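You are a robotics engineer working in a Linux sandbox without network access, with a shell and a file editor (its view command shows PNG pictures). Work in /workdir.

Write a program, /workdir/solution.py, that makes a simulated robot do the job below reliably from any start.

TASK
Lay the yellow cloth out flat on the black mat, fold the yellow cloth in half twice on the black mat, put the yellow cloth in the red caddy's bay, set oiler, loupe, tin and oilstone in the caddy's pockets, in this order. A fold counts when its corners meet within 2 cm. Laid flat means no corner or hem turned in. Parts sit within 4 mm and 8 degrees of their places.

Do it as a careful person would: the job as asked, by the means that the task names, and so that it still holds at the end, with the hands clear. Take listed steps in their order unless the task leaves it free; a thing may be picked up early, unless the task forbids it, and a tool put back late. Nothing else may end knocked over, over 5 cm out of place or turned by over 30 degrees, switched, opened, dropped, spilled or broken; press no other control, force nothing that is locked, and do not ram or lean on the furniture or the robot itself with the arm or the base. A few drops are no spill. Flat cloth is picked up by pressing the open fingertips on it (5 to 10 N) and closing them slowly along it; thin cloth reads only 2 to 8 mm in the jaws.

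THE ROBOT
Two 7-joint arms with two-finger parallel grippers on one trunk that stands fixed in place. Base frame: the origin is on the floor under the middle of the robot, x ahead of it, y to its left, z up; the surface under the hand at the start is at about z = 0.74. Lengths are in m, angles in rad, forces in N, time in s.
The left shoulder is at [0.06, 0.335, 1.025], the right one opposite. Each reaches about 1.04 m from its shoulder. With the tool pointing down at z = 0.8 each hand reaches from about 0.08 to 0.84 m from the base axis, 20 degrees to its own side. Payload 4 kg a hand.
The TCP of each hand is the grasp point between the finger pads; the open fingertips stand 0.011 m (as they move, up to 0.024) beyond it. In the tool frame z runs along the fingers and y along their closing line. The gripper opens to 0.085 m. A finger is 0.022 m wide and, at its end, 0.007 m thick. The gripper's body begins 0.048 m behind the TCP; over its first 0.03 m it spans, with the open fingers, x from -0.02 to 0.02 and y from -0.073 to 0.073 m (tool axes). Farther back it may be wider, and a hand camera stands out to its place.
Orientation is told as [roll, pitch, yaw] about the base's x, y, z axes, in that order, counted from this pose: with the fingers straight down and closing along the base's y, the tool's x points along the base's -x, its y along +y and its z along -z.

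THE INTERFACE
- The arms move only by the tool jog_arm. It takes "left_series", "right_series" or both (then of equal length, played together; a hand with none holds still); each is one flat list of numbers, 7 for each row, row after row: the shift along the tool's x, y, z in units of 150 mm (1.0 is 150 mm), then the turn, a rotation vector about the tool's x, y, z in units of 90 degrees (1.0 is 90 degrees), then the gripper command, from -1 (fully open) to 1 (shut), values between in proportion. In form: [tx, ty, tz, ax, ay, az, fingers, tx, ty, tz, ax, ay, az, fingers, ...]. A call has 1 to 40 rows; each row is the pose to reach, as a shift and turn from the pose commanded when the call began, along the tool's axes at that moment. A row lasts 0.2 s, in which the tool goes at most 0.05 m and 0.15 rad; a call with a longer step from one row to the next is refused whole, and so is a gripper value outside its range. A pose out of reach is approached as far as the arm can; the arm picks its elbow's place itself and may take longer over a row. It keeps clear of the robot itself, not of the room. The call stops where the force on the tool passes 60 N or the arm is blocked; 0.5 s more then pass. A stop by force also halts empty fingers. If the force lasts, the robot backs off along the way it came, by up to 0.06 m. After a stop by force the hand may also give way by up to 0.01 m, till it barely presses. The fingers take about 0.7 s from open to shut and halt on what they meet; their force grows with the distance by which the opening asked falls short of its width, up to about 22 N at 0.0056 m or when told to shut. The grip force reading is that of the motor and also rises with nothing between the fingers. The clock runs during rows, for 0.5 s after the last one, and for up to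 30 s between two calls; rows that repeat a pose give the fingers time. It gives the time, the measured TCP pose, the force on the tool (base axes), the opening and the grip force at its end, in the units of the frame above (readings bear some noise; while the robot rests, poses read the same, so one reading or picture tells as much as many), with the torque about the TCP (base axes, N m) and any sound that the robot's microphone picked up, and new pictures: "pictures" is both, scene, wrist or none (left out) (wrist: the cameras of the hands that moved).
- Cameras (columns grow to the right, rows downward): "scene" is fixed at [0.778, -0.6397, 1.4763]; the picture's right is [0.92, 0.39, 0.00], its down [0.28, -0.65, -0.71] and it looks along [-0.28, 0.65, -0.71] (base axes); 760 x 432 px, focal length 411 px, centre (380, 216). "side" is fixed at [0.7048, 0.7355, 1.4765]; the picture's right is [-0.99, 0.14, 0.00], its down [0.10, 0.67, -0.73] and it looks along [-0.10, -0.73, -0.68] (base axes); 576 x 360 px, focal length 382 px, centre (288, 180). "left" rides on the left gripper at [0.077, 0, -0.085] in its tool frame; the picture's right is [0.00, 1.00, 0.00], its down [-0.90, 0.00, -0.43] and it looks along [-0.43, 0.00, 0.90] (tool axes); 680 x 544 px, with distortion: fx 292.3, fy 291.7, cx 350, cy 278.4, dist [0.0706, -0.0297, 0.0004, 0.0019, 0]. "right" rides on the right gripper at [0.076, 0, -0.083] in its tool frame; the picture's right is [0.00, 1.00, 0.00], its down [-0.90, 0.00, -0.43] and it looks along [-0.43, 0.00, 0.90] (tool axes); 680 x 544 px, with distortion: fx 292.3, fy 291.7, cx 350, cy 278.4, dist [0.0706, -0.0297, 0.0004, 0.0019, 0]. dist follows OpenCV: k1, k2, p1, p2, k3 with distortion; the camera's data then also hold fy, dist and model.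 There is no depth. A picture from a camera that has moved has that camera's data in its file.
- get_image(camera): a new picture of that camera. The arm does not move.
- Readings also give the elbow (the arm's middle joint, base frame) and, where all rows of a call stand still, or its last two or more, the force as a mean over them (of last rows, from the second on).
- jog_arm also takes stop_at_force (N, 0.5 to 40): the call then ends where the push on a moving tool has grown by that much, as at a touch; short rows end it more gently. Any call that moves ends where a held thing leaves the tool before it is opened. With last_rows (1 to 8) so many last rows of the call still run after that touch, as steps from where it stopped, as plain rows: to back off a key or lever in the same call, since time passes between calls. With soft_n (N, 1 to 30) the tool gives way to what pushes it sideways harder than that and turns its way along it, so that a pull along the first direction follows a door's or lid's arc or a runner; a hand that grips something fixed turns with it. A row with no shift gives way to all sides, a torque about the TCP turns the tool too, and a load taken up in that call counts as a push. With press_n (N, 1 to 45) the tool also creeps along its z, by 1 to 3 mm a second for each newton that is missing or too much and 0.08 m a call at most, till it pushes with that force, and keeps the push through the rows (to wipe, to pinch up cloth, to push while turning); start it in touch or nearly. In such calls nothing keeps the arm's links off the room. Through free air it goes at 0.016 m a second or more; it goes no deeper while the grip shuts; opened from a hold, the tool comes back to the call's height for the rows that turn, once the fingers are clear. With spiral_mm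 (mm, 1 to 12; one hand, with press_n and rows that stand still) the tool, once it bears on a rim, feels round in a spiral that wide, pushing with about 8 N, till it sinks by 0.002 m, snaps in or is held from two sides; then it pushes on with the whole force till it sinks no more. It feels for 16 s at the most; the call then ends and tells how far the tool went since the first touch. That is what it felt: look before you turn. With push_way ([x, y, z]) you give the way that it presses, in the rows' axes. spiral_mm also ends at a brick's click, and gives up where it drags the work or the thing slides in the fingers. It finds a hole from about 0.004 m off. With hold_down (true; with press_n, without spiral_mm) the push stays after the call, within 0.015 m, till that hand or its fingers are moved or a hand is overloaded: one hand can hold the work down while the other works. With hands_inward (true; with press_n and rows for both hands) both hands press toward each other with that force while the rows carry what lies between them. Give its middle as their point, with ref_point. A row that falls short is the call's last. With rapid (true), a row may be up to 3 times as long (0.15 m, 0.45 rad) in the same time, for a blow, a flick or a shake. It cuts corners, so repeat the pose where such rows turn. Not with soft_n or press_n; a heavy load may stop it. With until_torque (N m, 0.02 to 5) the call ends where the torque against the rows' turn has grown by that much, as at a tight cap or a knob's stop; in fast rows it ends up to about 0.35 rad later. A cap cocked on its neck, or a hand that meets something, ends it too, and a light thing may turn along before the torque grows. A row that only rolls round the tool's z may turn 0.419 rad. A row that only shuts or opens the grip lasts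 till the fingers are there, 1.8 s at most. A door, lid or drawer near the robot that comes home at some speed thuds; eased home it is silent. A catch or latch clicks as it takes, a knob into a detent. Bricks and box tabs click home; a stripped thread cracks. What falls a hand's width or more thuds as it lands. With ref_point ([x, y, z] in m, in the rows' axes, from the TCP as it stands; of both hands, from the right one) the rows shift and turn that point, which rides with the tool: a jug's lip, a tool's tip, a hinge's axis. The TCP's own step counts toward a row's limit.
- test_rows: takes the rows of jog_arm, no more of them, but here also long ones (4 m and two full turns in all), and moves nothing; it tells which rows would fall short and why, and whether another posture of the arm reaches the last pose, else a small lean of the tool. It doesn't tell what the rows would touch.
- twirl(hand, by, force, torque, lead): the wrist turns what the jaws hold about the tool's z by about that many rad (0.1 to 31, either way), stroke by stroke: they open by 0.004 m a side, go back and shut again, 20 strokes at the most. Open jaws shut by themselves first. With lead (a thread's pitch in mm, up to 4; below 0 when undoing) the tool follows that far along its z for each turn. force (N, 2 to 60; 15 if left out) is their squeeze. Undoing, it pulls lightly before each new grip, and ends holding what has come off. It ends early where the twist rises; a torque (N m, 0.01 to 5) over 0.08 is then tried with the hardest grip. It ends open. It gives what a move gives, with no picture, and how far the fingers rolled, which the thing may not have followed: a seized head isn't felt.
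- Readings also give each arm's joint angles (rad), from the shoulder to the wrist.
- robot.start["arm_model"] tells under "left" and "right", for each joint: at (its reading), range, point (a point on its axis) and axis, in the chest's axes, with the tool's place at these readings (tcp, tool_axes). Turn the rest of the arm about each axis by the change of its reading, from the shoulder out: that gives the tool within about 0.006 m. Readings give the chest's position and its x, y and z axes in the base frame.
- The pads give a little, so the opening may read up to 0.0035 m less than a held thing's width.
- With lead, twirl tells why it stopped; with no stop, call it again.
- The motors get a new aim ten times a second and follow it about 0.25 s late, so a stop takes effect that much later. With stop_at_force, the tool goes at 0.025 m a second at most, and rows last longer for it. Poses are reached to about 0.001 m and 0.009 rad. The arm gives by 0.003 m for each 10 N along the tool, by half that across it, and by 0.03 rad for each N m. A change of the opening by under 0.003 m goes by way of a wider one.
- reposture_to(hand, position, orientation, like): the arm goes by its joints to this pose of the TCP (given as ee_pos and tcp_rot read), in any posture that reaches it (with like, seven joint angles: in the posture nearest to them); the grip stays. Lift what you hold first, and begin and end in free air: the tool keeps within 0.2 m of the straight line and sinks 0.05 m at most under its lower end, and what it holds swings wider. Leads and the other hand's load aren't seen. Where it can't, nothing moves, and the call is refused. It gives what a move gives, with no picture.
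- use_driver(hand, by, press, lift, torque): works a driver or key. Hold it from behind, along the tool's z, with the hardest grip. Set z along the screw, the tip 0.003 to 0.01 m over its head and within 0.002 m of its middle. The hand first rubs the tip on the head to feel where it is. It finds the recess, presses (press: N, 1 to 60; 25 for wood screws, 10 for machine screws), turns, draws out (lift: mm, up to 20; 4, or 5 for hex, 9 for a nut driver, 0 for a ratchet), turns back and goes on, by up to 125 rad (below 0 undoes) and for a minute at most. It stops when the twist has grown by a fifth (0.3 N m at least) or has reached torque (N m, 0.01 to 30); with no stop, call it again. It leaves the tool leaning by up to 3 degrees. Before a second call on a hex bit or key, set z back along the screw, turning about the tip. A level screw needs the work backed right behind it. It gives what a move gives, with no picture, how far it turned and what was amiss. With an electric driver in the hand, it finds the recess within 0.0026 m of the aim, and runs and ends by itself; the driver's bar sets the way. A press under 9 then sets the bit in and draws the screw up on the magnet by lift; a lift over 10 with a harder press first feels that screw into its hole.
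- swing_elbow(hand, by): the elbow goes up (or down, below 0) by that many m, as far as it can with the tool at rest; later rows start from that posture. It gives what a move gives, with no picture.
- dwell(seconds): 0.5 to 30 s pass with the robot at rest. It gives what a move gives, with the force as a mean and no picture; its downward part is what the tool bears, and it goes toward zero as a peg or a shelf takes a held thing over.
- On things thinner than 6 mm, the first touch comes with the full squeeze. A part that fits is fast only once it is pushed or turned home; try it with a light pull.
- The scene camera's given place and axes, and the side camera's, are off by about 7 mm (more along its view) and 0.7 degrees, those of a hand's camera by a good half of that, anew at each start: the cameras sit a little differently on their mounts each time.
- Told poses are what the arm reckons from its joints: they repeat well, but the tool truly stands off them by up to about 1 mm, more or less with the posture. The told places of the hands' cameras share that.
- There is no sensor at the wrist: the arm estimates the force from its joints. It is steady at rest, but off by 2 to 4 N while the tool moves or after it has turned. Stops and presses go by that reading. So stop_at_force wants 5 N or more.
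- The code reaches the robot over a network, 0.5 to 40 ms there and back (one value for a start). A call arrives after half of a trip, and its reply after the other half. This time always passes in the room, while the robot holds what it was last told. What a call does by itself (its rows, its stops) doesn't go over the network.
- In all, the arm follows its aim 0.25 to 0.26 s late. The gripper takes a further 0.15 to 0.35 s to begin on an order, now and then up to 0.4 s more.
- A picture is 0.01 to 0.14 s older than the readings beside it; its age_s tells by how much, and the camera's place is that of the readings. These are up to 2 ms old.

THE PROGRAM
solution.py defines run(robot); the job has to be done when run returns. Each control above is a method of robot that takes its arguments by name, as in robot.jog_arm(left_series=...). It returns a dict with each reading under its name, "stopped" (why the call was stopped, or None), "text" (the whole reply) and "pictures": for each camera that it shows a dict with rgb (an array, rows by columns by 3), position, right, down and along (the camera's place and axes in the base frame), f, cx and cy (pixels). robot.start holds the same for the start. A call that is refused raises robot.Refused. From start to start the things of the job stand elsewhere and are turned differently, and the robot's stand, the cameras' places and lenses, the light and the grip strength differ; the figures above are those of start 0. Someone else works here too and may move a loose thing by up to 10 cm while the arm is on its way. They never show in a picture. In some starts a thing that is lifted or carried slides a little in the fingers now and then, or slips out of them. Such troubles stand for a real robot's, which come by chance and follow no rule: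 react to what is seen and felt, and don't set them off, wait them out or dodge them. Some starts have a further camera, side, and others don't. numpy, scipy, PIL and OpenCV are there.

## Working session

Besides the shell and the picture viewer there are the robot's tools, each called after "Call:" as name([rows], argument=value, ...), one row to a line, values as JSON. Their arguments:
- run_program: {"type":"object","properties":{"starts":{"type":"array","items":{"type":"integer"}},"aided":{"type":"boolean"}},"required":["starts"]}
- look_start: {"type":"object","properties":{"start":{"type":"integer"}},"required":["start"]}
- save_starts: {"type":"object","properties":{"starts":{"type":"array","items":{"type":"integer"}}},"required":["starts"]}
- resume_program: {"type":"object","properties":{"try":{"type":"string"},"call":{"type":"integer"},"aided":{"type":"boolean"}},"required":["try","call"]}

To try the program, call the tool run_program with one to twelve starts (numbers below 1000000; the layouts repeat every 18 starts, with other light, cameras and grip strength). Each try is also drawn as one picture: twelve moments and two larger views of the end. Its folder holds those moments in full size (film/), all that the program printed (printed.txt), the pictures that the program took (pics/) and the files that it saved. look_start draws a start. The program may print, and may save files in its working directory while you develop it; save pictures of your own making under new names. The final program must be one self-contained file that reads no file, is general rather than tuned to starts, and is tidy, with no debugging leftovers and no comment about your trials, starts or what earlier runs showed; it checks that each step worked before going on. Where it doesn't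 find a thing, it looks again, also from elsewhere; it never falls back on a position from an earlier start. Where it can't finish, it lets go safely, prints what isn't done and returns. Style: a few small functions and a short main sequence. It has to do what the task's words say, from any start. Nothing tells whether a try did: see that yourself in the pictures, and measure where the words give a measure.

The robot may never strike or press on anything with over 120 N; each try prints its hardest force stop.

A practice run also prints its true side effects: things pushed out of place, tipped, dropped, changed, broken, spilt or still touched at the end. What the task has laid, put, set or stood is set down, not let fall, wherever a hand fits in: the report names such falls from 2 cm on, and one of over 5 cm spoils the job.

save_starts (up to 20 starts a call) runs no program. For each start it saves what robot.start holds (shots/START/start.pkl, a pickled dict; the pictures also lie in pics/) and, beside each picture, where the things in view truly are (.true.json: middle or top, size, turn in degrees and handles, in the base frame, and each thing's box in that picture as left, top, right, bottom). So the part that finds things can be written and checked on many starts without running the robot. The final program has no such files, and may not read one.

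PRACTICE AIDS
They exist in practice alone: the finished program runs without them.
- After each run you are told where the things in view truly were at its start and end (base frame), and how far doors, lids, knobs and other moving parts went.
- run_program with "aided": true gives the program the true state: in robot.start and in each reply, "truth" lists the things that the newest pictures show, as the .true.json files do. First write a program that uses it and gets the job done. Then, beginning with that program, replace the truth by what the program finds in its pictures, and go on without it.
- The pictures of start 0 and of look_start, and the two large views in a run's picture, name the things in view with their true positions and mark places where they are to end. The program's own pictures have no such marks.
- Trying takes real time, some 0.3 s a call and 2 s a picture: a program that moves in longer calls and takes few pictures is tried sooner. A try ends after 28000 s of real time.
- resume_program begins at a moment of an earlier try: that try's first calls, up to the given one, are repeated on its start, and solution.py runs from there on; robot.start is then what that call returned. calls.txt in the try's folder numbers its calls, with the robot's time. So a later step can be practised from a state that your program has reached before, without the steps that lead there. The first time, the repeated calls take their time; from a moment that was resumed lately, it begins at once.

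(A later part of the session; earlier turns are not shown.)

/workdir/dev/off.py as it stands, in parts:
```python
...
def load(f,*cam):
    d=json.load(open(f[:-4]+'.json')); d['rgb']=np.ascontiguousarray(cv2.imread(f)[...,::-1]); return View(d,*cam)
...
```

View /tmp/m.png

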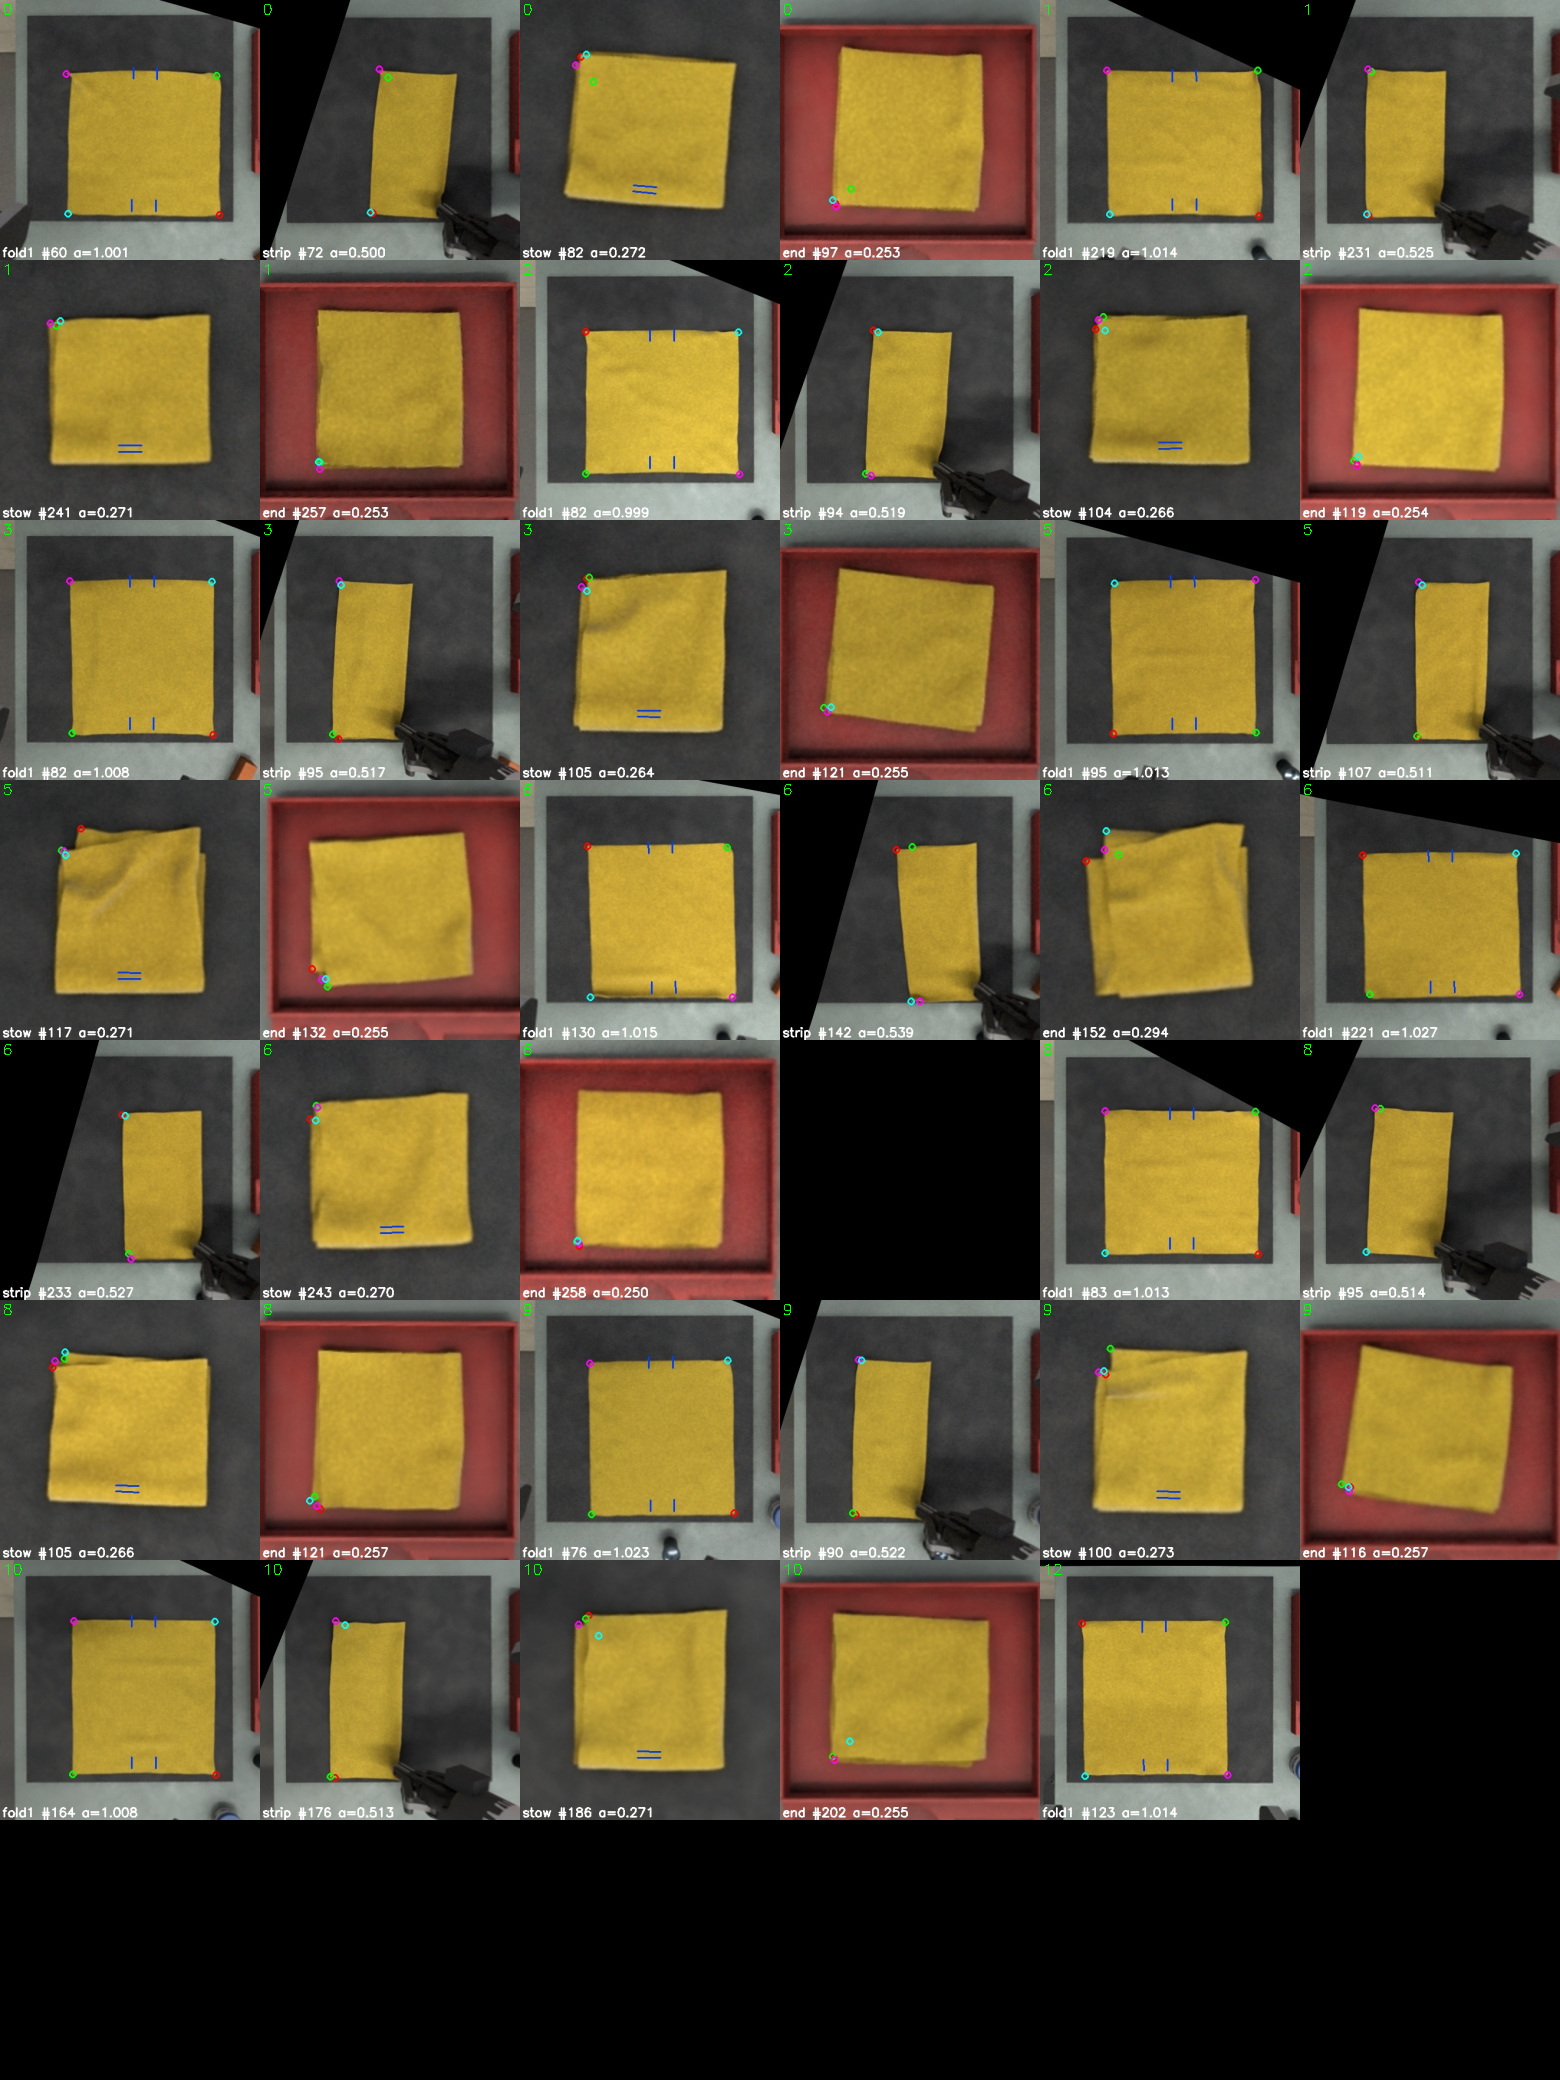

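```bash
cd /workdir; for s in 0 1 2 3 5 6 8 9 10; do echo "== $s"; grep -E "^(CLOTH (fold1|strip|stow|end)|HELD|STRIP|PACKET)" runs/100_start$s/log.txt | cut -c1-260; done
```

```text
== 0
CLOTH fold1 [[0.535, 0.022, 0.744], [0.804, 0.027, 0.744], [0.806, 0.315, 0.752], [0.539, 0.314, 0.746]] 0.99 0.76 hems [0.269, 0.288, 0.267, 0.292] spread 0.399 #60
CLOTH strip [[0.539, 0.228, 0.745], [0.799, 0.198, 0.751], [0.814, 0.215, 0.753], [0.542, 0.232, 0.748]] 0.49 0.772 hems [0.262, 0.023, 0.273, 0.005] spread 0.275 #72
STRIP? 0.5 [0.28  0.148 0.274 0.13 ] [0.152 0.287] 0.1
HELD over [0.0029, 0.0024] [[799, 190, 15], [795, 81, 18]] [[799, 205, 23], [799, 197, 1], [814, 212, 8], [799, 201, 24]]
PACKET? 0.272 [0.139 0.148 0.137 0.151] [0.147 0.156] [0.005 0.004 0.008 0.006]
CLOTH stow [[0.821, 0.208, 0.756], [0.799, 0.197, 0.747], [0.814, 0.214, 0.75], [0.825, 0.204, 0.747]] 0.27 0.765 hems [0.025, 0.023, 0.015, 0.006] spread 0.027 #82
HELD gripped 0.0031 [[449, 510, 244], [696, 148, 7]] [[825, 208, 13], [801, 197, 4], [817, 214, 7], [828, 204, 3]]
HELD towed 0.0031 [[449, 510, 244], [783, -226, 8]] [[717, -96, 16], [730, -109, 6], [714, -95, 11], [720, -92, 10]]
PACKET? 0.253 [0.148 0.132 0.148 0.132] [0.142 0.152] [0.006 0.008 0.003 0.005]
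CLOTH end [[0.717, -0.096, 0.759], [0.73, -0.109, 0.749], [0.714, -0.096, 0.754], [0.72, -0.092, 0.753]] 0.26 0.759 hems [0.018, 0.021, 0.007, 0.005] spread 0.021 #97
PACKET? 0.253 [0.148 0.132 0.148 0.132] [0.142 0.152] [0.006 0.008 0.003 0.005]
== 1
CLOTH fold1 [[0.49, -0.071, 0.76], [0.761, -0.068, 0.761], [0.765, 0.217, 0.747], [0.487, 0.213, 0.744]] 0.99 0.761 hems [0.271, 0.285, 0.278, 0.284] spread 0.398 #219
CLOTH strip [[0.485, 0.215, 0.744], [0.763, 0.209, 0.744], [0.766, 0.216, 0.749], [0.488, 0.218, 0.744]] 0.51 0.768 hems [0.278, 0.008, 0.278, 0.004] spread 0.281 #231
STRIP? 0.525 [0.28  0.151 0.282 0.131] [0.156 0.287] 0.37
HELD over [0.0027, 0.0023] [[745, 193, 13], [752, 86, 17]] [[746, 212, 19], [759, 212, 1], [761, 218, 6], [746, 206, 19]]
PACKET? 0.271 [0.14  0.154 0.132 0.153] [0.147 0.158] [0.005 0.003 0.008 0.006]
CLOTH stow [[0.76, 0.207, 0.765], [0.759, 0.213, 0.744], [0.761, 0.218, 0.748], [0.762, 0.207, 0.756]] 0.27 0.765 hems [0.006, 0.005, 0.011, 0.002] spread 0.011 #241
HELD gripped 0.0035 [[450, 501, 245], [641, 142, 7]] [[761, 207, 22], [759, 213, 1], [761, 218, 5], [763, 207, 13]]
HELD towed 0.0031 [[450, 501, 245], [733, -323, 8]] [[668, -198, 21], [663, -196, 2], [658, -196, 6], [666, -196, 15]]
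PACKET? 0.253 [0.146 0.132 0.151 0.132] [0.141 0.152] [0.005 0.006 0.002 0.005]
CLOTH end [[0.667, -0.198, 0.764], [0.663, -0.196, 0.745], [0.658, -0.196, 0.749], [0.666, -0.196, 0.758]] 0.26 0.764 hems [0.004, 0.005, 0.008, 0.002] spread 0.009 #257
PACKET? 0.253 [0.146 0.132 0.151 0.132] [0.141 0.152] [0.005 0.006 0.002 0.005]
== 2
CLOTH fold1 [[0.763, 0.27, 0.746], [0.491, 0.269, 0.749], [0.49, -0.025, 0.75], [0.761, -0.022, 0.753]] 0.98 0.753 hems [0.272, 0.294, 0.271, 0.292] spread 0.402 #82
CLOTH strip [[0.765, 0.217, 0.748], [0.49, 0.232, 0.748], [0.485, 0.222, 0.744], [0.762, 0.208, 0.744]] 0.5 0.77 hems [0.275, 0.011, 0.277, 0.009] spread 0.28 #94
STRIP? 0.519 [0.282 0.15  0.276 0.137] [0.155 0.289] 0.26
HELD over [0.0028, 0.002] [[749, 192, 11], [751, 88, 16]] [[761, 220, 2], [751, 209, 16], [751, 211, 15], [760, 211, 1]]
PACKET? 0.266 [0.139 0.144 0.136 0.152] [0.146 0.157] [0.005 0.005 0.009 0.008]
CLOTH stow [[0.761, 0.22, 0.744], [0.772, 0.211, 0.755], [0.769, 0.215, 0.757], [0.76, 0.211, 0.744]] 0.26 0.765 hems [0.014, 0.005, 0.01, 0.009] spread 0.014 #104
HELD gripped 0.0028 [[451, 507, 244], [649, 148, 7]] [[766, 221, 1], [778, 212, 12], [775, 216, 14], [765, 212, 1]]
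HELD towed 0.0028 [[451, 507, 244], [732, -273, 9]] [[665, -140, 5], [669, -139, 12], [666, -140, 12], [672, -141, 2]]
PACKET? 0.254 [0.147 0.134 0.147 0.134] [0.142 0.151] [0.005 0.007 0.002 0.004]
CLOTH end [[0.665, -0.14, 0.748], [0.669, -0.138, 0.754], [0.665, -0.141, 0.754], [0.672, -0.141, 0.745]] 0.26 0.759 hems [0.004, 0.005, 0.007, 0.007] spread 0.007 #119
PACKET? 0.254 [0.147 0.134 0.147 0.134] [0.142 0.151] [0.005 0.007 0.002 0.004]
== 3
CLOTH fold1 [[0.536, -0.066, 0.745], [0.539, 0.206, 0.744], [0.832, 0.211, 0.744], [0.831, -0.064, 0.744]] 0.97 0.75 hems [0.272, 0.293, 0.275, 0.295] spread 0.405 #82
CLOTH strip [[0.528, 0.193, 0.746], [0.536, 0.205, 0.744], [0.832, 0.192, 0.745], [0.825, 0.189, 0.744]] 0.5 0.772 hems [0.014, 0.296, 0.008, 0.297] spread 0.304 #95
STRIP? 0.517 [0.3   0.14  0.296 0.126] [0.145 0.31 ] 0.22
HELD over [0.0028, 0.0024] [[813, 169, 13], [816, 71, 19]] [[813, 183, 19], [814, 184, 16], [827, 194, 2], [824, 189, 1]]
PACKET? 0.264 [0.15  0.134 0.14  0.144] [0.148 0.158] [0.006 0.002 0.017 0.006]
CLOTH stow [[0.834, 0.188, 0.754], [0.835, 0.186, 0.753], [0.828, 0.194, 0.745], [0.824, 0.189, 0.744]] 0.26 0.766 hems [0.002, 0.011, 0.006, 0.01] spread 0.011 #105
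HELD gripped 0.0032 [[449, 489, 245], [705, 130, 7]] [[842, 188, 11], [843, 186, 9], [832, 194, 2], [829, 189, 1]]
HELD towed 0.0028 [[449, 489, 245], [781, -326, 11]] [[731, -182, 11], [735, -180, 12], [731, -182, 4], [735, -185, 2]]
PACKET? 0.255 [0.138 0.148 0.135 0.14 ] [0.141 0.154] [0.006 0.005 0.003 0.007]
CLOTH end [[0.731, -0.183, 0.754], [0.735, -0.18, 0.755], [0.731, -0.182, 0.747], [0.735, -0.185, 0.745]] 0.27 0.761 hems [0.005, 0.004, 0.005, 0.004] spread 0.005 #121
PACKET? 0.255 [0.138 0.148 0.135 0.14 ] [0.141 0.154] [0.006 0.005 0.003 0.007]
== 5
CLOTH fold1 [[0.539, 0.304, 0.747], [0.541, 0.03, 0.746], [0.834, 0.032, 0.75], [0.825, 0.299, 0.758]] 1.0 0.758 hems [0.274, 0.293, 0.267, 0.286] spread 0.401 #95
CLOTH strip [[0.532, 0.22, 0.747], [0.534, 0.221, 0.746], [0.831, 0.217, 0.744], [0.819, 0.211, 0.761]] 0.51 0.769 hems [0.002, 0.297, 0.013, 0.287] spread 0.299 #107
STRIP? 0.511 [0.302 0.136 0.3   0.123] [0.144 0.308] 0.24
HELD over [0.0028, 0.0021] [[812, 197, 13], [818, 98, 20]] [[811, 206, 27], [811, 211, 17], [828, 216, 1], [821, 211, 13]]
PACKET? 0.271 [0.155 0.116 0.157 0.143] [0.147 0.162] [0.006 0.007 0.023 0.004]
CLOTH stow [[0.848, 0.199, 0.752], [0.825, 0.216, 0.761], [0.828, 0.216, 0.744], [0.822, 0.213, 0.756]] 0.27 0.768 hems [0.029, 0.003, 0.007, 0.03] spread 0.03 #117
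HELD gripped 0.0024 [[449, 512, 244], [708, 153, 8]] [[851, 199, 9], [830, 216, 16], [830, 216, 1], [825, 214, 11]]
HELD towed 0.0024 [[449, 512, 244], [785, -223, 9]] [[723, -77, 14], [708, -91, 17], [713, -83, 2], [715, -90, 15]]
PACKET? 0.255 [0.134 0.145 0.137 0.138] [0.141 0.156] [0.007 0.005 0.006 0.013]
CLOTH end [[0.724, -0.077, 0.757], [0.708, -0.092, 0.76], [0.713, -0.084, 0.745], [0.715, -0.09, 0.758]] 0.26 0.766 hems [0.022, 0.009, 0.006, 0.016] spread 0.022 #132
PACKET? 0.255 [0.134 0.145 0.137 0.138] [0.141 0.156] [0.007 0.005 0.006 0.013]
== 6
CLOTH fold1 [[0.823, 0.363, 0.748], [0.819, 0.097, 0.756], [0.532, 0.084, 0.744], [0.539, 0.354, 0.759]] 0.98 0.759 hems [0.266, 0.287, 0.27, 0.284] spread 0.403 #130
CLOTH strip [[0.816, 0.27, 0.747], [0.822, 0.239, 0.744], [0.527, 0.225, 0.752], [0.533, 0.242, 0.765]] 0.53 0.77 hems [0.032, 0.295, 0.018, 0.284] spread 0.295 #142
STRIP? 0.539 [0.302 0.153 0.292 0.126] [0.306 0.157] 0.91
HELD over [0.0024, 0.0021] [[802, 242, 14], [816, 138, 20]] [[815, 270, 2], [821, 239, 1], [801, 242, 19], [801, 248, 20]]
PACKET? 0.294 [0.154 0.131 0.156 0.149] [0.158 0.163] [0.008 0.005 0.022 0.006]
CLOTH end [[0.814, 0.27, 0.746], [0.821, 0.239, 0.744], [0.824, 0.252, 0.751], [0.843, 0.251, 0.746]] 0.29 0.762 hems [0.032, 0.013, 0.019, 0.035] spread 0.035 #152
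PACKET? 0.294 [0.154 0.131 0.156 0.149] [0.158 0.163] [0.008 0.005 0.022 0.006]
CLOTH fold1 [[0.806, 0.373, 0.744], [0.538, 0.36, 0.744], [0.539, 0.071, 0.746], [0.81, 0.077, 0.744]] 0.99 0.755 hems [0.268, 0.289, 0.271, 0.296] spread 0.403 #221
CLOTH strip [[0.806, 0.258, 0.745], [0.539, 0.246, 0.744], [0.529, 0.241, 0.744], [0.805, 0.253, 0.745]] 0.5 0.772 hems [0.267, 0.011, 0.276, 0.005] spread 0.278 #233
STRIP? 0.527 [0.282 0.15  0.28  0.122] [0.289 0.156] 0.2
HELD over [0.0028, 0.0024] [[793, 232, 13], [802, 128, 19]] [[799, 257, 2], [793, 248, 21], [792, 247, 22], [799, 251, 1]]
PACKET? 0.27 [0.139 0.146 0.133 0.152] [0.149 0.157] [0.005 0.004 0.014 0.007]
CLOTH stow [[0.8, 0.257, 0.745], [0.812, 0.25, 0.753], [0.81, 0.249, 0.754], [0.799, 0.252, 0.744]] 0.27 0.768 hems [0.014, 0.002, 0.011, 0.005] spread 0.014 #243
HELD gripped 0.0035 [[449, 537, 244], [693, 178, 7]] [[801, 257, 2], [813, 250, 10], [811, 250, 11], [800, 252, 1]]
HELD towed 0.0035 [[449, 537, 244], [782, -175, 9]] [[710, -47, 2], [715, -47, 14], [713, -49, 15], [715, -45, 2]]
PACKET? 0.25 [0.145 0.134 0.145 0.13 ] [0.141 0.15 ] [0.006 0.005 0.003 0.006]
CLOTH end [[0.71, -0.047, 0.745], [0.715, -0.047, 0.757], [0.713, -0.049, 0.758], [0.715, -0.045, 0.745]] 0.26 0.76 hems [0.005, 0.003, 0.004, 0.005] spread 0.005 #258
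PACKET? 0.25 [0.145 0.134 0.145 0.13 ] [0.141 0.15 ] [0.006 0.005 0.003 0.006]
== 8
CLOTH fold1 [[0.49, -0.126, 0.749], [0.764, -0.122, 0.744], [0.765, 0.169, 0.744], [0.491, 0.168, 0.746]] 1.0 0.758 hems [0.274, 0.291, 0.274, 0.294] spread 0.403 #83
CLOTH strip [[0.493, 0.166, 0.744], [0.767, 0.139, 0.752], [0.768, 0.149, 0.753], [0.495, 0.166, 0.749]] 0.5 0.769 hems [0.275, 0.01, 0.274, 0.002] spread 0.276 #95
STRIP? 0.514 [0.281 0.15  0.279 0.135] [0.155 0.284] 0.26
HELD over [0.0032, 0.0023] [[750, 125, 14], [750, 20, 17]] [[752, 149, 17], [766, 142, 6], [764, 151, 7], [752, 142, 21]]
PACKET? 0.266 [0.14  0.146 0.129 0.154] [0.146 0.157] [0.004 0.007 0.011 0.005]
CLOTH stow [[0.757, 0.151, 0.761], [0.767, 0.142, 0.746], [0.765, 0.151, 0.746], [0.773, 0.141, 0.75]] 0.26 0.766 hems [0.013, 0.009, 0.013, 0.019] spread 0.019 #105
HELD gripped 0.0029 [[449, 443, 246], [642, 82, 8]] [[758, 151, 18], [767, 142, 3], [766, 151, 3], [774, 141, 7]]
HELD towed 0.0023 [[449, 443, 246], [733, -376, 9]] [[660, -249, 16], [670, -243, 4], [661, -245, 4], [667, -239, 8]]
PACKET? 0.257 [0.148 0.134 0.141 0.137] [0.144 0.154] [0.007 0.008 0.004 0.008]
CLOTH end [[0.66, -0.25, 0.758], [0.67, -0.243, 0.747], [0.661, -0.245, 0.747], [0.667, -0.239, 0.751]] 0.26 0.763 hems [0.012, 0.009, 0.008, 0.013] spread 0.013 #121
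PACKET? 0.257 [0.148 0.134 0.141 0.137] [0.144 0.154] [0.007 0.008 0.004 0.008]
== 9
CLOTH fold1 [[0.538, -0.068, 0.744], [0.536, 0.207, 0.745], [0.828, 0.211, 0.744], [0.833, -0.056, 0.744]] 1.0 0.752 hems [0.275, 0.292, 0.267, 0.295] spread 0.402 #76
CLOTH strip [[0.535, 0.199, 0.744], [0.539, 0.205, 0.747], [0.83, 0.194, 0.756], [0.83, 0.188, 0.754]] 0.5 0.769 hems [0.007, 0.291, 0.006, 0.295] spread 0.295 #90
STRIP? 0.522 [0.305 0.139 0.297 0.127] [0.146 0.308] 0.09
HELD over [0.0027, 0.002] [[816, 171, 15], [818, 74, 19]] [[815, 188, 21], [816, 186, 21], [827, 197, 2], [829, 192, 1]]
PACKET? 0.273 [0.151 0.13  0.152 0.141] [0.148 0.158] [0.006 0.003 0.015 0.005]
CLOTH stow [[0.824, 0.19, 0.748], [0.848, 0.185, 0.751], [0.827, 0.197, 0.745], [0.828, 0.192, 0.744]] 0.28 0.763 hems [0.025, 0.024, 0.005, 0.004] spread 0.025 #100
HELD gripped 0.0035 [[450, 490, 244], [707, 130, 7]] [[833, 190, 5], [851, 187, 6], [829, 198, 2], [831, 192, 1]]
HELD towed 0.0027 [[450, 490, 244], [781, -325, 11]] [[736, -184, 7], [739, -175, 6], [732, -182, 4], [736, -181, 2]]
PACKET? 0.257 [0.137 0.144 0.134 0.148] [0.144 0.153] [0.006 0.008 0.003 0.008]
CLOTH end [[0.736, -0.184, 0.75], [0.739, -0.175, 0.749], [0.732, -0.182, 0.747], [0.736, -0.181, 0.745]] 0.26 0.76 hems [0.009, 0.01, 0.004, 0.003] spread 0.01 #116
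PACKET? 0.257 [0.137 0.144 0.134 0.148] [0.144 0.153] [0.006 0.008 0.003 0.008]
== 10
CLOTH fold1 [[0.536, -0.119, 0.748], [0.537, 0.155, 0.748], [0.832, 0.154, 0.744], [0.831, -0.118, 0.744]] 0.98 0.752 hems [0.274, 0.295, 0.272, 0.295] spread 0.403 #164
CLOTH strip [[0.529, 0.151, 0.744], [0.532, 0.16, 0.748], [0.823, 0.151, 0.767], [0.818, 0.133, 0.761]] 0.49 0.769 hems [0.009, 0.291, 0.019, 0.29] spread 0.294 #176
STRIP? 0.513 [0.304 0.138 0.3   0.131] [0.144 0.307] 0.23
HELD over [0.0028, 0.0024] [[812, 131, 14], [817, 32, 19]] [[810, 145, 22], [812, 146, 20], [824, 156, 6], [814, 135, 6]]
PACKET? 0.271 [0.151 0.146 0.133 0.142] [0.148 0.158] [0.005 0.002 0.014 0.007]
CLOTH stow [[0.83, 0.143, 0.763], [0.828, 0.146, 0.759], [0.824, 0.154, 0.751], [0.814, 0.135, 0.749]] 0.26 0.765 hems [0.004, 0.009, 0.021, 0.018] spread 0.021 #186
HELD gripped 0.0036 [[450, 446, 242], [701, 87, 6]] [[833, 142, 21], [829, 146, 17], [825, 154, 8], [816, 134, 7]]
HELD towed 0.0032 [[450, 446, 242], [781, -374, 9]] [[721, -237, 16], [721, -235, 11], [717, -236, 6], [735, -250, 4]]
PACKET? 0.255 [0.13  0.147 0.138 0.143] [0.143 0.152] [0.01  0.006 0.003 0.006]
CLOTH end [[0.721, -0.237, 0.76], [0.721, -0.235, 0.754], [0.717, -0.236, 0.749], [0.735, -0.25, 0.747]] 0.26 0.764 hems [0.002, 0.004, 0.023, 0.019] spread 0.023 #202
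PACKET? 0.255 [0.13  0.147 0.138 0.143] [0.143 0.152] [0.01  0.006 0.003 0.006]
```

```bash
cd /workdir; grep -H "^HELD" runs/0[89]*/log.txt | grep -vE "gripped|towed|over" | cut -c1-190 | tail -40; nproc
```

```text
runs/093_start15/log.txt:HELD step [3.3, 3.7] 28.0 [-18, 25, 26, -35]
runs/093_start15/log.txt:HELD lift [3.3, 3.7] 27.8 [-17, 26, 27, -34]
runs/093_start15/log.txt:HELD lift [3.3, 3.7] 27.5 [-284, -18, -18, -249]
runs/093_start15/log.txt:HELD laid [3.7, 4.1] 27.3 [-255, 49, 50, -206]
runs/093_start15/log.txt:HELD laid [[-22, 17], [3, -1], [2, -6], [16, -8]] SPREAD 0.045
runs/094_start1/log.txt:HELD splay [0.43 0.43]
runs/094_start1/log.txt:HELD step [6.6, 3.5] 31.6 [-15, 25, 26, -28]
runs/094_start1/log.txt:HELD lift [3.5, 3.5] 32.1 [-294, -10, -6, -252]
runs/094_start1/log.txt:HELD up False [[491, 9, 11], [495, -4, 23], [496, -10, 25], [525, -9, 38]]
runs/094_start1/log.txt:HELD laid [3.5, 3.5] 31.5 [-233, 49, 52, -188]
runs/094_start1/log.txt:HELD laid [[-11, 12], [-8, 3], [-8, -2], [27, -12]] SPREAD 0.044
runs/095_start7/log.txt:HELD splay [0.47 0.47]
runs/095_start7/log.txt:HELD step [6.8, 3.6] 26.9 [25, 32, -24, -24]
runs/095_start7/log.txt:HELD lift [3.2, 3.6] 25.7 [23, -15, -284, -291]
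runs/095_start7/log.txt:HELD up False [[517, 71, 1], [480, 56, 11], [507, 45, 21], [500, 46, 16]]
runs/095_start7/log.txt:HELD laid [4.0, 4.0] 29.4 [24, 41, -236, -246]
runs/095_start7/log.txt:HELD laid [[-21, 16], [-3, -2], [17, -13], [7, -2]] SPREAD 0.048
runs/096_start1/log.txt:HELD splay [0.37 0.37]
runs/096_start1/log.txt:HELD step [3.5, 5.1] 20.2 [-25, 24, 25, -33]
runs/096_start1/log.txt:HELD lift [3.1, 3.5] 31.4 [-292, -14, -8, -248]
runs/096_start1/log.txt:HELD up False [[489, -13, 14], [488, -14, 27], [491, -20, 31], [526, -19, 39]]
runs/096_start1/log.txt:HELD laid [3.5, 3.9] 31.9 [-240, 50, 53, -197]
runs/096_start1/log.txt:HELD laid [[-14, 8], [-3, 2], [-3, -2], [21, -7]] SPREAD 0.039
runs/096_start1/log.txt:HELD pushed False [[561, -13, 15], [564, -23, 9], [563, -26, 9], [579, -27, 1]]
runs/097_start7/log.txt:HELD splay [0.41 0.41]
runs/097_start7/log.txt:HELD step [3.2, 3.6] 26.1 [21, 33, -30, -30]
runs/097_start7/log.txt:HELD lift [3.2, 3.6] 25.8 [-11, -25, -286, -301]
runs/097_start7/log.txt:HELD up False [[483, 46, 3], [470, 35, 26], [506, 30, 24], [491, 33, 19]]
runs/097_start7/log.txt:HELD laid [3.2, 3.6] 26.1 [33, 51, -237, -245]
runs/097_start7/log.txt:HELD laid [[-17, 13], [2, 0], [11, -9], [3, -3]] SPREAD 0.036
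runs/097_start7/log.txt:HELD pushed False [[556, 39, 3], [559, 32, 33], [557, 27, 1], [557, 30, 14]]
runs/098_start7/log.txt:HELD feasible True [[3.15, 0.42, 0.0], [0.01, 0.06, 0.0]]
runs/098_start7/log.txt:HELD laid[2.3, 2.3] [[761, 99, 12], [513, 99, 14]] [[490, 223, 3], [768, 219, 1], [767, 232, 3], [492, 232, 7]]
runs/098_start7/log.txt:HELD frame [0.49  0.236] [0.776 0.227] 0.027 0.135
runs/098_start7/log.txt:HELD curtain[60.5, 2.3] [[478, 249, 66], [570, 153, 85]] [[494, 228, 13], [768, 219, 1], [769, 225, 5], [497, 232, 11]]
runs/098_start7/log.txt:HELD round[60.5, 2.3] [[509, 214, 11], [570, 153, 85]] [[494, 228, 13], [768, 219, 1], [769, 225, 5], [497, 232, 11]]
runs/098_start7/log.txt:HELD shut[2.3, 2.3] [[510, 216, 12], [570, 153, 85]] [[496, 230, 9], [767, 220, 1], [765, 228, 5], [497, 231, 8]]
runs/098_start7/log.txt:HELD apex[2.3, 2.3] [[632, 204, 111], [628, 100, 120]] [[632, 222, 120], [767, 220, 1], [765, 228, 5], [633, 222, 118]]
runs/098_start7/log.txt:HELD down[2.3, 2.3] [[754, 201, 11], [758, 97, 18]] [[755, 220, 19], [767, 220, 1], [767, 228, 5], [755, 219, 18]]
runs/098_start7/log.txt:HELD leans [[0.07, 0.66], [-0.04, -0.14]]
2
```

```bash
cd /workdir; grep -A16 "^CLOTH fold1" runs/100_start0/log.txt | cut -c1-250; grep -A14 "^CLOTH fold1" runs/100_start12/log.txt | cut -c1-520
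```

```text
CLOTH fold1 [[0.535, 0.022, 0.744], [0.804, 0.027, 0.744], [0.806, 0.315, 0.752], [0.539, 0.314, 0.746]] 0.99 0.76 hems [0.269, 0.288, 0.267, 0.292] spread 0.399 #60
  #61 t=137.8 real=212  | l [0.805, 0.165, 0.887, -0.015, 0.239, -0.015] gap=0.0401 F=[-0.9, 1.2, 0.4] | r [0.542, 0.166, 0.888, 3.124, 0.618, -0.015] gap=0.0408 F=[0.2, 1.6, 1.1]
  #62 t=139.1 real=213  | r [0.54, 0.169, 0.823, 3.131, 0.621, -0.003] gap=0.0408 F=[1.3, 1.2, -0.4] | l [0.804, 0.164, 0.823, -0.007, 0.204, -0.004] gap=0.0401 F=[-1.1, 1.3, 0.9]
  #63 t=141.6 real=214 {'stop_at_force': 10} | r [0.541, 0.169, 0.775, 3.134, 0.622, -0.001] gap=0.0408 F=[-0.4, 0.3, 1.7] | l [0.805, 0.165, 0.773, -0.012, 0.173, -0.0] gap=0.0401 F=[1.5, -0.5, 0.4]
  #64 t=153.5 real=251 {'press_n': 9, 'push_way': [0.2226198805993736, -0.0006945051851155537, 0.9749050755968339]} | r [0.546, 0.171, 0.77, 3.122, 0.629, -0.005] gap=0.0029 F=[-0.7, 0.5, 9.5] | l [0.813, 0.164, 0.77, -0.013, 0.192, -0.002] gap=0.002
  #65 t=154.7 real=255  | r [0.547, 0.168, 0.784, 3.124, 0.62, -0.009] gap=0.0024 F=[-0.9, -0.1, -0.5] | l [0.811, 0.165, 0.781, -0.013, 0.183, -0.005] gap=0.0024 F=[-0.1, -0.1, -2.3]
  #66 t=158.8 real=270  | l [0.804, 0.304, 0.921, -0.011, 0.193, -0.224] gap=0.0024 F=[-0.8, -0.9, -1.2] | r [0.549, 0.291, 0.919, 3.129, 0.199, 0.444] gap=0.0024 F=[-2.4, 0.5, 1.8]
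  #67 t=163.0 real=284  | l [0.804, 0.104, 0.778, -0.014, 0.169, -0.225] gap=0.0024 F=[0.2, -1.7, -2.0] | r [0.548, 0.092, 0.779, 3.12, 0.249, 0.394] gap=0.0024 F=[-2.3, 0.6, 0.7]
  #68 t=165.7 real=292  | l [0.805, 0.06, 0.779, -0.014, 0.171, -0.225] gap=0.0149 F=[1.8, 1.2, 0.6]
  #69 t=167.2 real=296  | l [0.805, 0.059, 0.778, -0.014, 0.171, -0.225] gap=0.0144 F=[1.5, 1.7, 0.4]
  #70 t=168.6 real=300  | l [0.805, 0.061, 0.9, -0.014, 0.266, -0.254] gap=0.0144 F=[1.0, 0.0, -0.6]
  #71 t=171.4 real=308  | l [0.665, 0.155, 1.056, 1.259, 0.027, -0.013] gap=0.0847 F=[-0.1, 2.8, 0.2]
CLOTH strip [[0.539, 0.228, 0.745], [0.799, 0.198, 0.751], [0.814, 0.215, 0.753], [0.542, 0.232, 0.748]] 0.49 0.772 hems [0.262, 0.023, 0.273, 0.005] spread 0.275 #72
STRIP? 0.5 [0.28  0.148 0.274 0.13 ] [0.152 0.287] 0.1
  #73 t=175.5 real=319  | l [0.52, 0.268, 0.91, 2.249, 0.435, -0.54] gap=0.0605 F=[0.9, 0.2, 1.5]
  #74 t=187.5 real=350  | r [0.622, 0.138, 0.847, 2.265, -0.266, 0.629] gap=0.0024 F=[-3.3, 0.4, 0.3] | l [0.546, 0.234, 0.774, 2.256, 0.436, -0.536] gap=0.0029 F=[-0.1, -0.6, 1.5]
  #75 t=193.8 real=378  | r [0.791, 0.066, 0.78, -0.102, 0.181, 0.673] gap=0.0024 F=[-3.9, 0.8, 2.3] | l [0.797, 0.193, 0.782, 1.466, 0.106, -0.132] gap=0.0029 F=[-0.4, -2.5, 3.2]
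CLOTH fold1 [[0.781, -0.186, 0.745], [0.783, -0.462, 0.744], [0.489, -0.466, 0.746], [0.486, -0.191, 0.744]] 0.98 0.751 hems [0.276, 0.294, 0.275, 0.295] spread 0.405 #123
  #124 t=295.8 real=645  | r [0.768, -0.324, 0.898, 0.011, 0.08, -0.001] gap=0.042 F=[-1.7, 0.7, 1.4] MISS 0.013 q=[-0.096, 1.108, -0.452, 0.545, 0.414, 1.456, -0.122] | l [0.491, -0.292, 0.898, -2.898, 0.541, -0.021] gap=0.042 F=[0.5, 2.0, 0.3] MISS 0.037 q=[1.279, 1.066, 0.4, 0.747, 0.141, 1.101, 1.726]
UNWIND left [1.279, 1.066, 0.4, 0.747, 0.141, 1.101, 1.726]
  #126 t=306.7 real=653  | l [0.493, -0.295, 0.895, -2.988, 0.57, -0.02] gap=0.0403 F=[-0.4, 2.5, 0.0] MISS 0.033 q=[1.045, 1.098, -0.389, 0.728, 0.929, 1.234, 1.522]
  #127 t=308.0 real=655  | l [0.493, -0.295, 0.896, -2.986, 0.57, -0.024] gap=0.0403 F=[-1.3, 2.9, 1.3] MISS 0.079 q=[1.045, 1.093, -0.387, 0.735, 0.93, 1.229, 1.515] | r [0.77, -0.323, 0.878, 0.011, 0.066, 0.005] gap=0.0401 F=[-1.7, 1.9, 0.6] MISS 0.057 q=[-0.094, 1.138, -0.447, 0.541, 0.408, 1.443, -0.12]
  #128 t=309.6 real=656 {'stop_at_force': 10} | l [0.493, -0.295, 0.896, -2.986, 0.57, -0.024] gap=0.0403 F=[0.6, -0.6, 1.1] | r [0.772, -0.324, 0.851, 0.013, 0.052, -0.001] gap=0.0401 F=[0.2, -0.1, 1.2]
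Failure row 1 steps farther than a row can; nothing moved Traceback (most recent call last):
  File "solution.py", line 1474, in run
    put_cloth_away(bench)
    ~~~~~~~~~~~~~~^^^^^^^
  File "solution.py", line 1099, in put_cloth_away
    if not any(halve(bench, spread(bench)) and fold_over(bench) and stow(bench) for _ in range(8)):
           ~~~^^^^^^^^^^^^^^^^^^^^^^^^^^^^^^^^^^^^^^^^^^^^^^^^^^^^^^^^^^^^^^^^^^^^^^^^^^^^^^^^^^^^
  File "solution.py", line 1099, in <genexpr>
    if not any(halve(bench, spread(bench)) and fold_over(bench) and stow(bench) for _ in range(8)):
```

```bash
cd /workdir; ls runs/100_start12 | head -50; head -5 runs/100_start12/calls.txt | cut -c1-200; grep -l elbow runs/*/log.txt runs/*/printed.txt | head; grep -h MISS runs/100_start{5,10,6}/log.txt | cut -c1-420
```

```text
calls.txt
d01.jpg
d01.pkl
d02.jpg
d02.pkl
d03.jpg
d03.pkl
d04.jpg
d04.pkl
d05.jpg
d05.pkl
d06.jpg
d06.pkl
d07.jpg
d07.pkl
d08.jpg
d08.pkl
d09.jpg
d09.pkl
d10.jpg
d10.pkl
film
film.png
log.txt
pics
printed.txt
solution.py
1 2.9 s jog_arm
2 6.6 s jog_arm
3 9.8 s jog_arm
4 9.9 s get_image
5 12.9 s jog_arm
runs/002_start0/printed.txt
  #100 t=236.2 real=422  | r [0.548, 0.168, 0.786, 3.149, 0.618, 0.005] gap=0.0021 F=[-1.4, -0.9, -1.0] | l [0.834, 0.172, 0.78, 0.018, 0.243, 0.006] gap=0.0028 F=[-1.2, 1.2, -0.5] MISS 0.012 q=[0.216, 1.319, -0.044, 0.41, 0.11, 1.178, -0.269]
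  #58 t=137.6 real=265  | l [0.856, 0.175, 0.782, -0.927, 0.276, -0.372] gap=0.0024 F=[-0.4, 0.1, -0.1] | r [0.68, 0.019, 0.778, 0.727, 0.013, 0.012] gap=0.0028 F=[-0.1, -1.2, -3.0] MISS 0.012 q=[0.559, 1.251, 0.215, 0.545, -0.213, 1.34, 0.281]
  #104 t=283.0 real=679  | l [0.866, 0.166, 1.086, -0.552, 0.628, -0.137] gap=0.0024 F=[-1.2, -1.3, -0.4] MISS 0.029 q=[0.173, 0.89, -0.084, 0.545, 0.066, 1.068, 0.337] | r [0.821, -0.068, 1.085, 0.454, 0.551, 0.176] gap=0.0 F=[2.7, -0.4, -0.2] MISS 0.069 q=[0.407, 0.881, 0.281, 0.531, -0.246, 1.166, 0.195] stopped in row 19 (right hand): the held thing left the tool; the commanded pose is now the measured one
  #169 t=463.1 real=1088  | r [0.555, 0.02, 0.785, 3.15, 0.358, 0.0] gap=0.0024 F=[-0.4, 0.8, 0.1] | l [0.827, 0.019, 0.782, 0.001, 0.398, -0.003] gap=0.0024 F=[0.9, 0.2, -0.1] MISS 0.012 q=[0.468, 1.326, 0.124, 0.431, 0.058, 1.025, -0.48]
  #155 t=403.1 real=847  | r [0.732, 0.042, 0.92, 0.486, 0.429, 0.252] gap=0.0511 F=[-5.2, 0.7, 1.7] MISS 0.137 q=[0.368, 0.899, -0.305, 1.018, 0.326, 0.763, -0.197] | l [0.692, 0.241, 0.955, -0.588, 0.047, -0.014] gap=0.0511 F=[1.0, 0.2, -1.3] MISS 0.070 q=[-0.209, 1.306, -1.85, 0.848, -1.574, -1.906, 3.056]
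  #163 t=440.1 real=900  | l [0.689, 0.258, 0.782, -0.77, -0.006, -0.001] gap=0.0018 F=[-1.4, -1.9, -0.4] | r [0.843, 0.125, 0.78, 0.523, 0.562, 0.333] gap=0.0021 F=[0.5, 0.1, -0.8] MISS 0.013 q=[0.508, 1.381, -0.072, 0.445, 0.079, 0.663, -0.019]
```

```bash
cd /workdir; cat > /tmp/fk.py <<'E'
import pickle,numpy as np
from scipy.spatial.transform import Rotation as R
S=pickle.load(open('/workdir/shots/12/start.pkl','rb')); M=S['arm_model']
def fk(h,q):
    m=M[h]; J=m['joints'] if 'joints' in m else m
    P=np.array([j['point'] for j in J]+[m['tcp']]); A=np.array([j['axis'] for j in J])
    for i,j in enumerate(J):
        r=R.from_rotvec(A[i]*(q[i]-j['at'])); P[i+1:]=r.apply(P[i+1:]-P[i])+P[i]; A[i:]=r.apply(A[i:])
    return P+[0,0,1.025]
if __name__=='__main__':
    print({k:(v if k!='joints' else len(v)) for k,v in M['left'].items()})
    for ql,qr in (([1.045, 1.093, -0.387, 0.735, 0.93, 1.229, 1.515],[-0.094, 1.138, -0.447, 0.541, 0.408, 1.443, -0.12]),([1.279, 1.066, 0.4, 0.747, 0.141, 1.101, 1.726],[-0.096, 1.108, -0.452, 0.545, 0.414, 1.456, -0.122])):
        L,Rr=fk('left',ql),fk('right',qr); print(np.hstack([L,Rr]).round(3))
        a=np.vstack([np.linspace(L[i],L[i+1],30) for i in range(1,7)]); b=np.vstack([np.linspace(Rr[i],Rr[i+1],30) for i in range(1,7)])
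        D=np.linalg.norm(a[:,None]-b,axis=2); i,j=np.unravel_index(D.argmin(),D.shape); print(D.min(),a[i],b[j])
E
python3 /tmp/fk.py; grep -A3 "^CLOTH fold1" runs/100_start6/log.txt | cut -c1-250
```

```text
{'at': [0.91333, 0.44401, 0.05986, 1.2987, -0.02583, 1.39975, 2.28621], 'range': [[-3.05433, 3.05433], [-2.19911, 2.19911], [-3.05433, 3.05433], [0.03491, 2.53073], [-3.05433, 3.05433], [-2.04204, 2.04204], [-3.05433, 3.05433]], 'point': [[0.06, 0.33, -0.1284], [0.0643, 0.3333, 0.0], [0.1245, 0.2656, 0.19], [0.1749, 0.1899, 0.3798], [0.3049, 0.0308, 0.3441], [0.3733, -0.0481, 0.326], [0.3732, -0.0481, 0.1586]], 'axis': [[0.0, 0.0, -1.0], [0.7916, 0.6111, 0.0], [0.2625, -0.3401, 0.903], [0.7571, 0.6528, 0.0257], [0.6467, -0.7434, -0.1704], [0.7545, 0.6563, 0.0002], [0.0, 0.0002, -1.0]], 'slides': [False, False, False, False, False, False, False], 'tcp': [0.3732, -0.0481, 0.0165], 'tool_axes': [[-1.0, -0.0006, 0.0], [-0.0006, 1.0, 0.0002], [0.0, 0.0002, -1.0]]}
CLOTH fold1 [[0.823, 0.363, 0.748], [0.819, 0.097, 0.756], [0.532, 0.084, 0.744], [0.539, 0.354, 0.759]] 0.98 0.759 hems [0.266, 0.287, 0.27, 0.284] spread 0.403 #130
  #131 t=329.9 real=646  | l [0.817, 0.223, 0.889, 0.026, 0.234, -0.003] gap=0.0409 F=[0.4, 0.3, -1.1] | r [0.536, 0.217, 0.887, 3.17, 0.621, 0.013] gap=0.0403 F=[4.4, 0.6, -1.0]
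  #132 t=331.3 real=647  | r [0.538, 0.216, 0.824, 3.165, 0.62, 0.016] gap=0.0403 F=[4.7, 1.0, -1.2] | l [0.817, 0.224, 0.823, 0.024, 0.201, 0.003] gap=0.0395 F=[-0.5, -0.8, -1.5]
  #133 t=333.9 real=650 {'stop_at_force': 10} | r [0.537, 0.217, 0.774, 3.167, 0.618, 0.018] gap=0.0403 F=[0.7, -0.9, 0.0] | l [0.818, 0.223, 0.773, 0.024, 0.185, 0.002] gap=0.0395 F=[0.9, 2.1, 1.6]
--
CLOTH fold1 [[0.806, 0.373, 0.744], [0.538, 0.36, 0.744], [0.539, 0.071, 0.746], [0.81, 0.077, 0.744]] 0.99 0.755 hems [0.268, 0.289, 0.271, 0.296] spread 0.403 #221
  #222 t=578.0 real=1169  | l [0.801, 0.223, 0.887, 0.02, 0.171, -0.009] gap=0.0403 F=[-0.7, 1.4, 0.0] | r [0.538, 0.219, 0.887, 3.163, 0.641, 0.009] gap=0.0399 F=[4.7, 0.2, -3.0]
  #223 t=579.1 real=1170  | r [0.538, 0.22, 0.824, 3.159, 0.637, 0.013] gap=0.0399 F=[2.2, -0.6, -1.7] | l [0.803, 0.222, 0.822, 0.009, 0.147, -0.004] gap=0.0403 F=[-0.3, 0.3, -0.7]
  #224 t=581.6 real=1173 {'stop_at_force': 10} | r [0.539, 0.218, 0.774, 3.163, 0.641, 0.009] gap=0.0399 F=[1.8, 1.4, -0.2] | l [0.802, 0.224, 0.773, 0.02, 0.12, 0.005] gap=0.0403 F=[1.4, -0.1, 1.9]Traceback (most recent call last):
  File "/tmp/fk.py", line 13, in <module>
    L,Rr=fk('left',ql),fk('right',qr); print(np.hstack([L,Rr]).round(3))
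         ~~^^^^^^^^^^^
  File "/tmp/fk.py", line 6, in fk
    P=np.array([j['point'] for j in J]+[m['tcp']]); A=np.array([j['axis'] for j in J])
                ~^^^^^^^^^
TypeError: string indices must be integers, not 'str'
```

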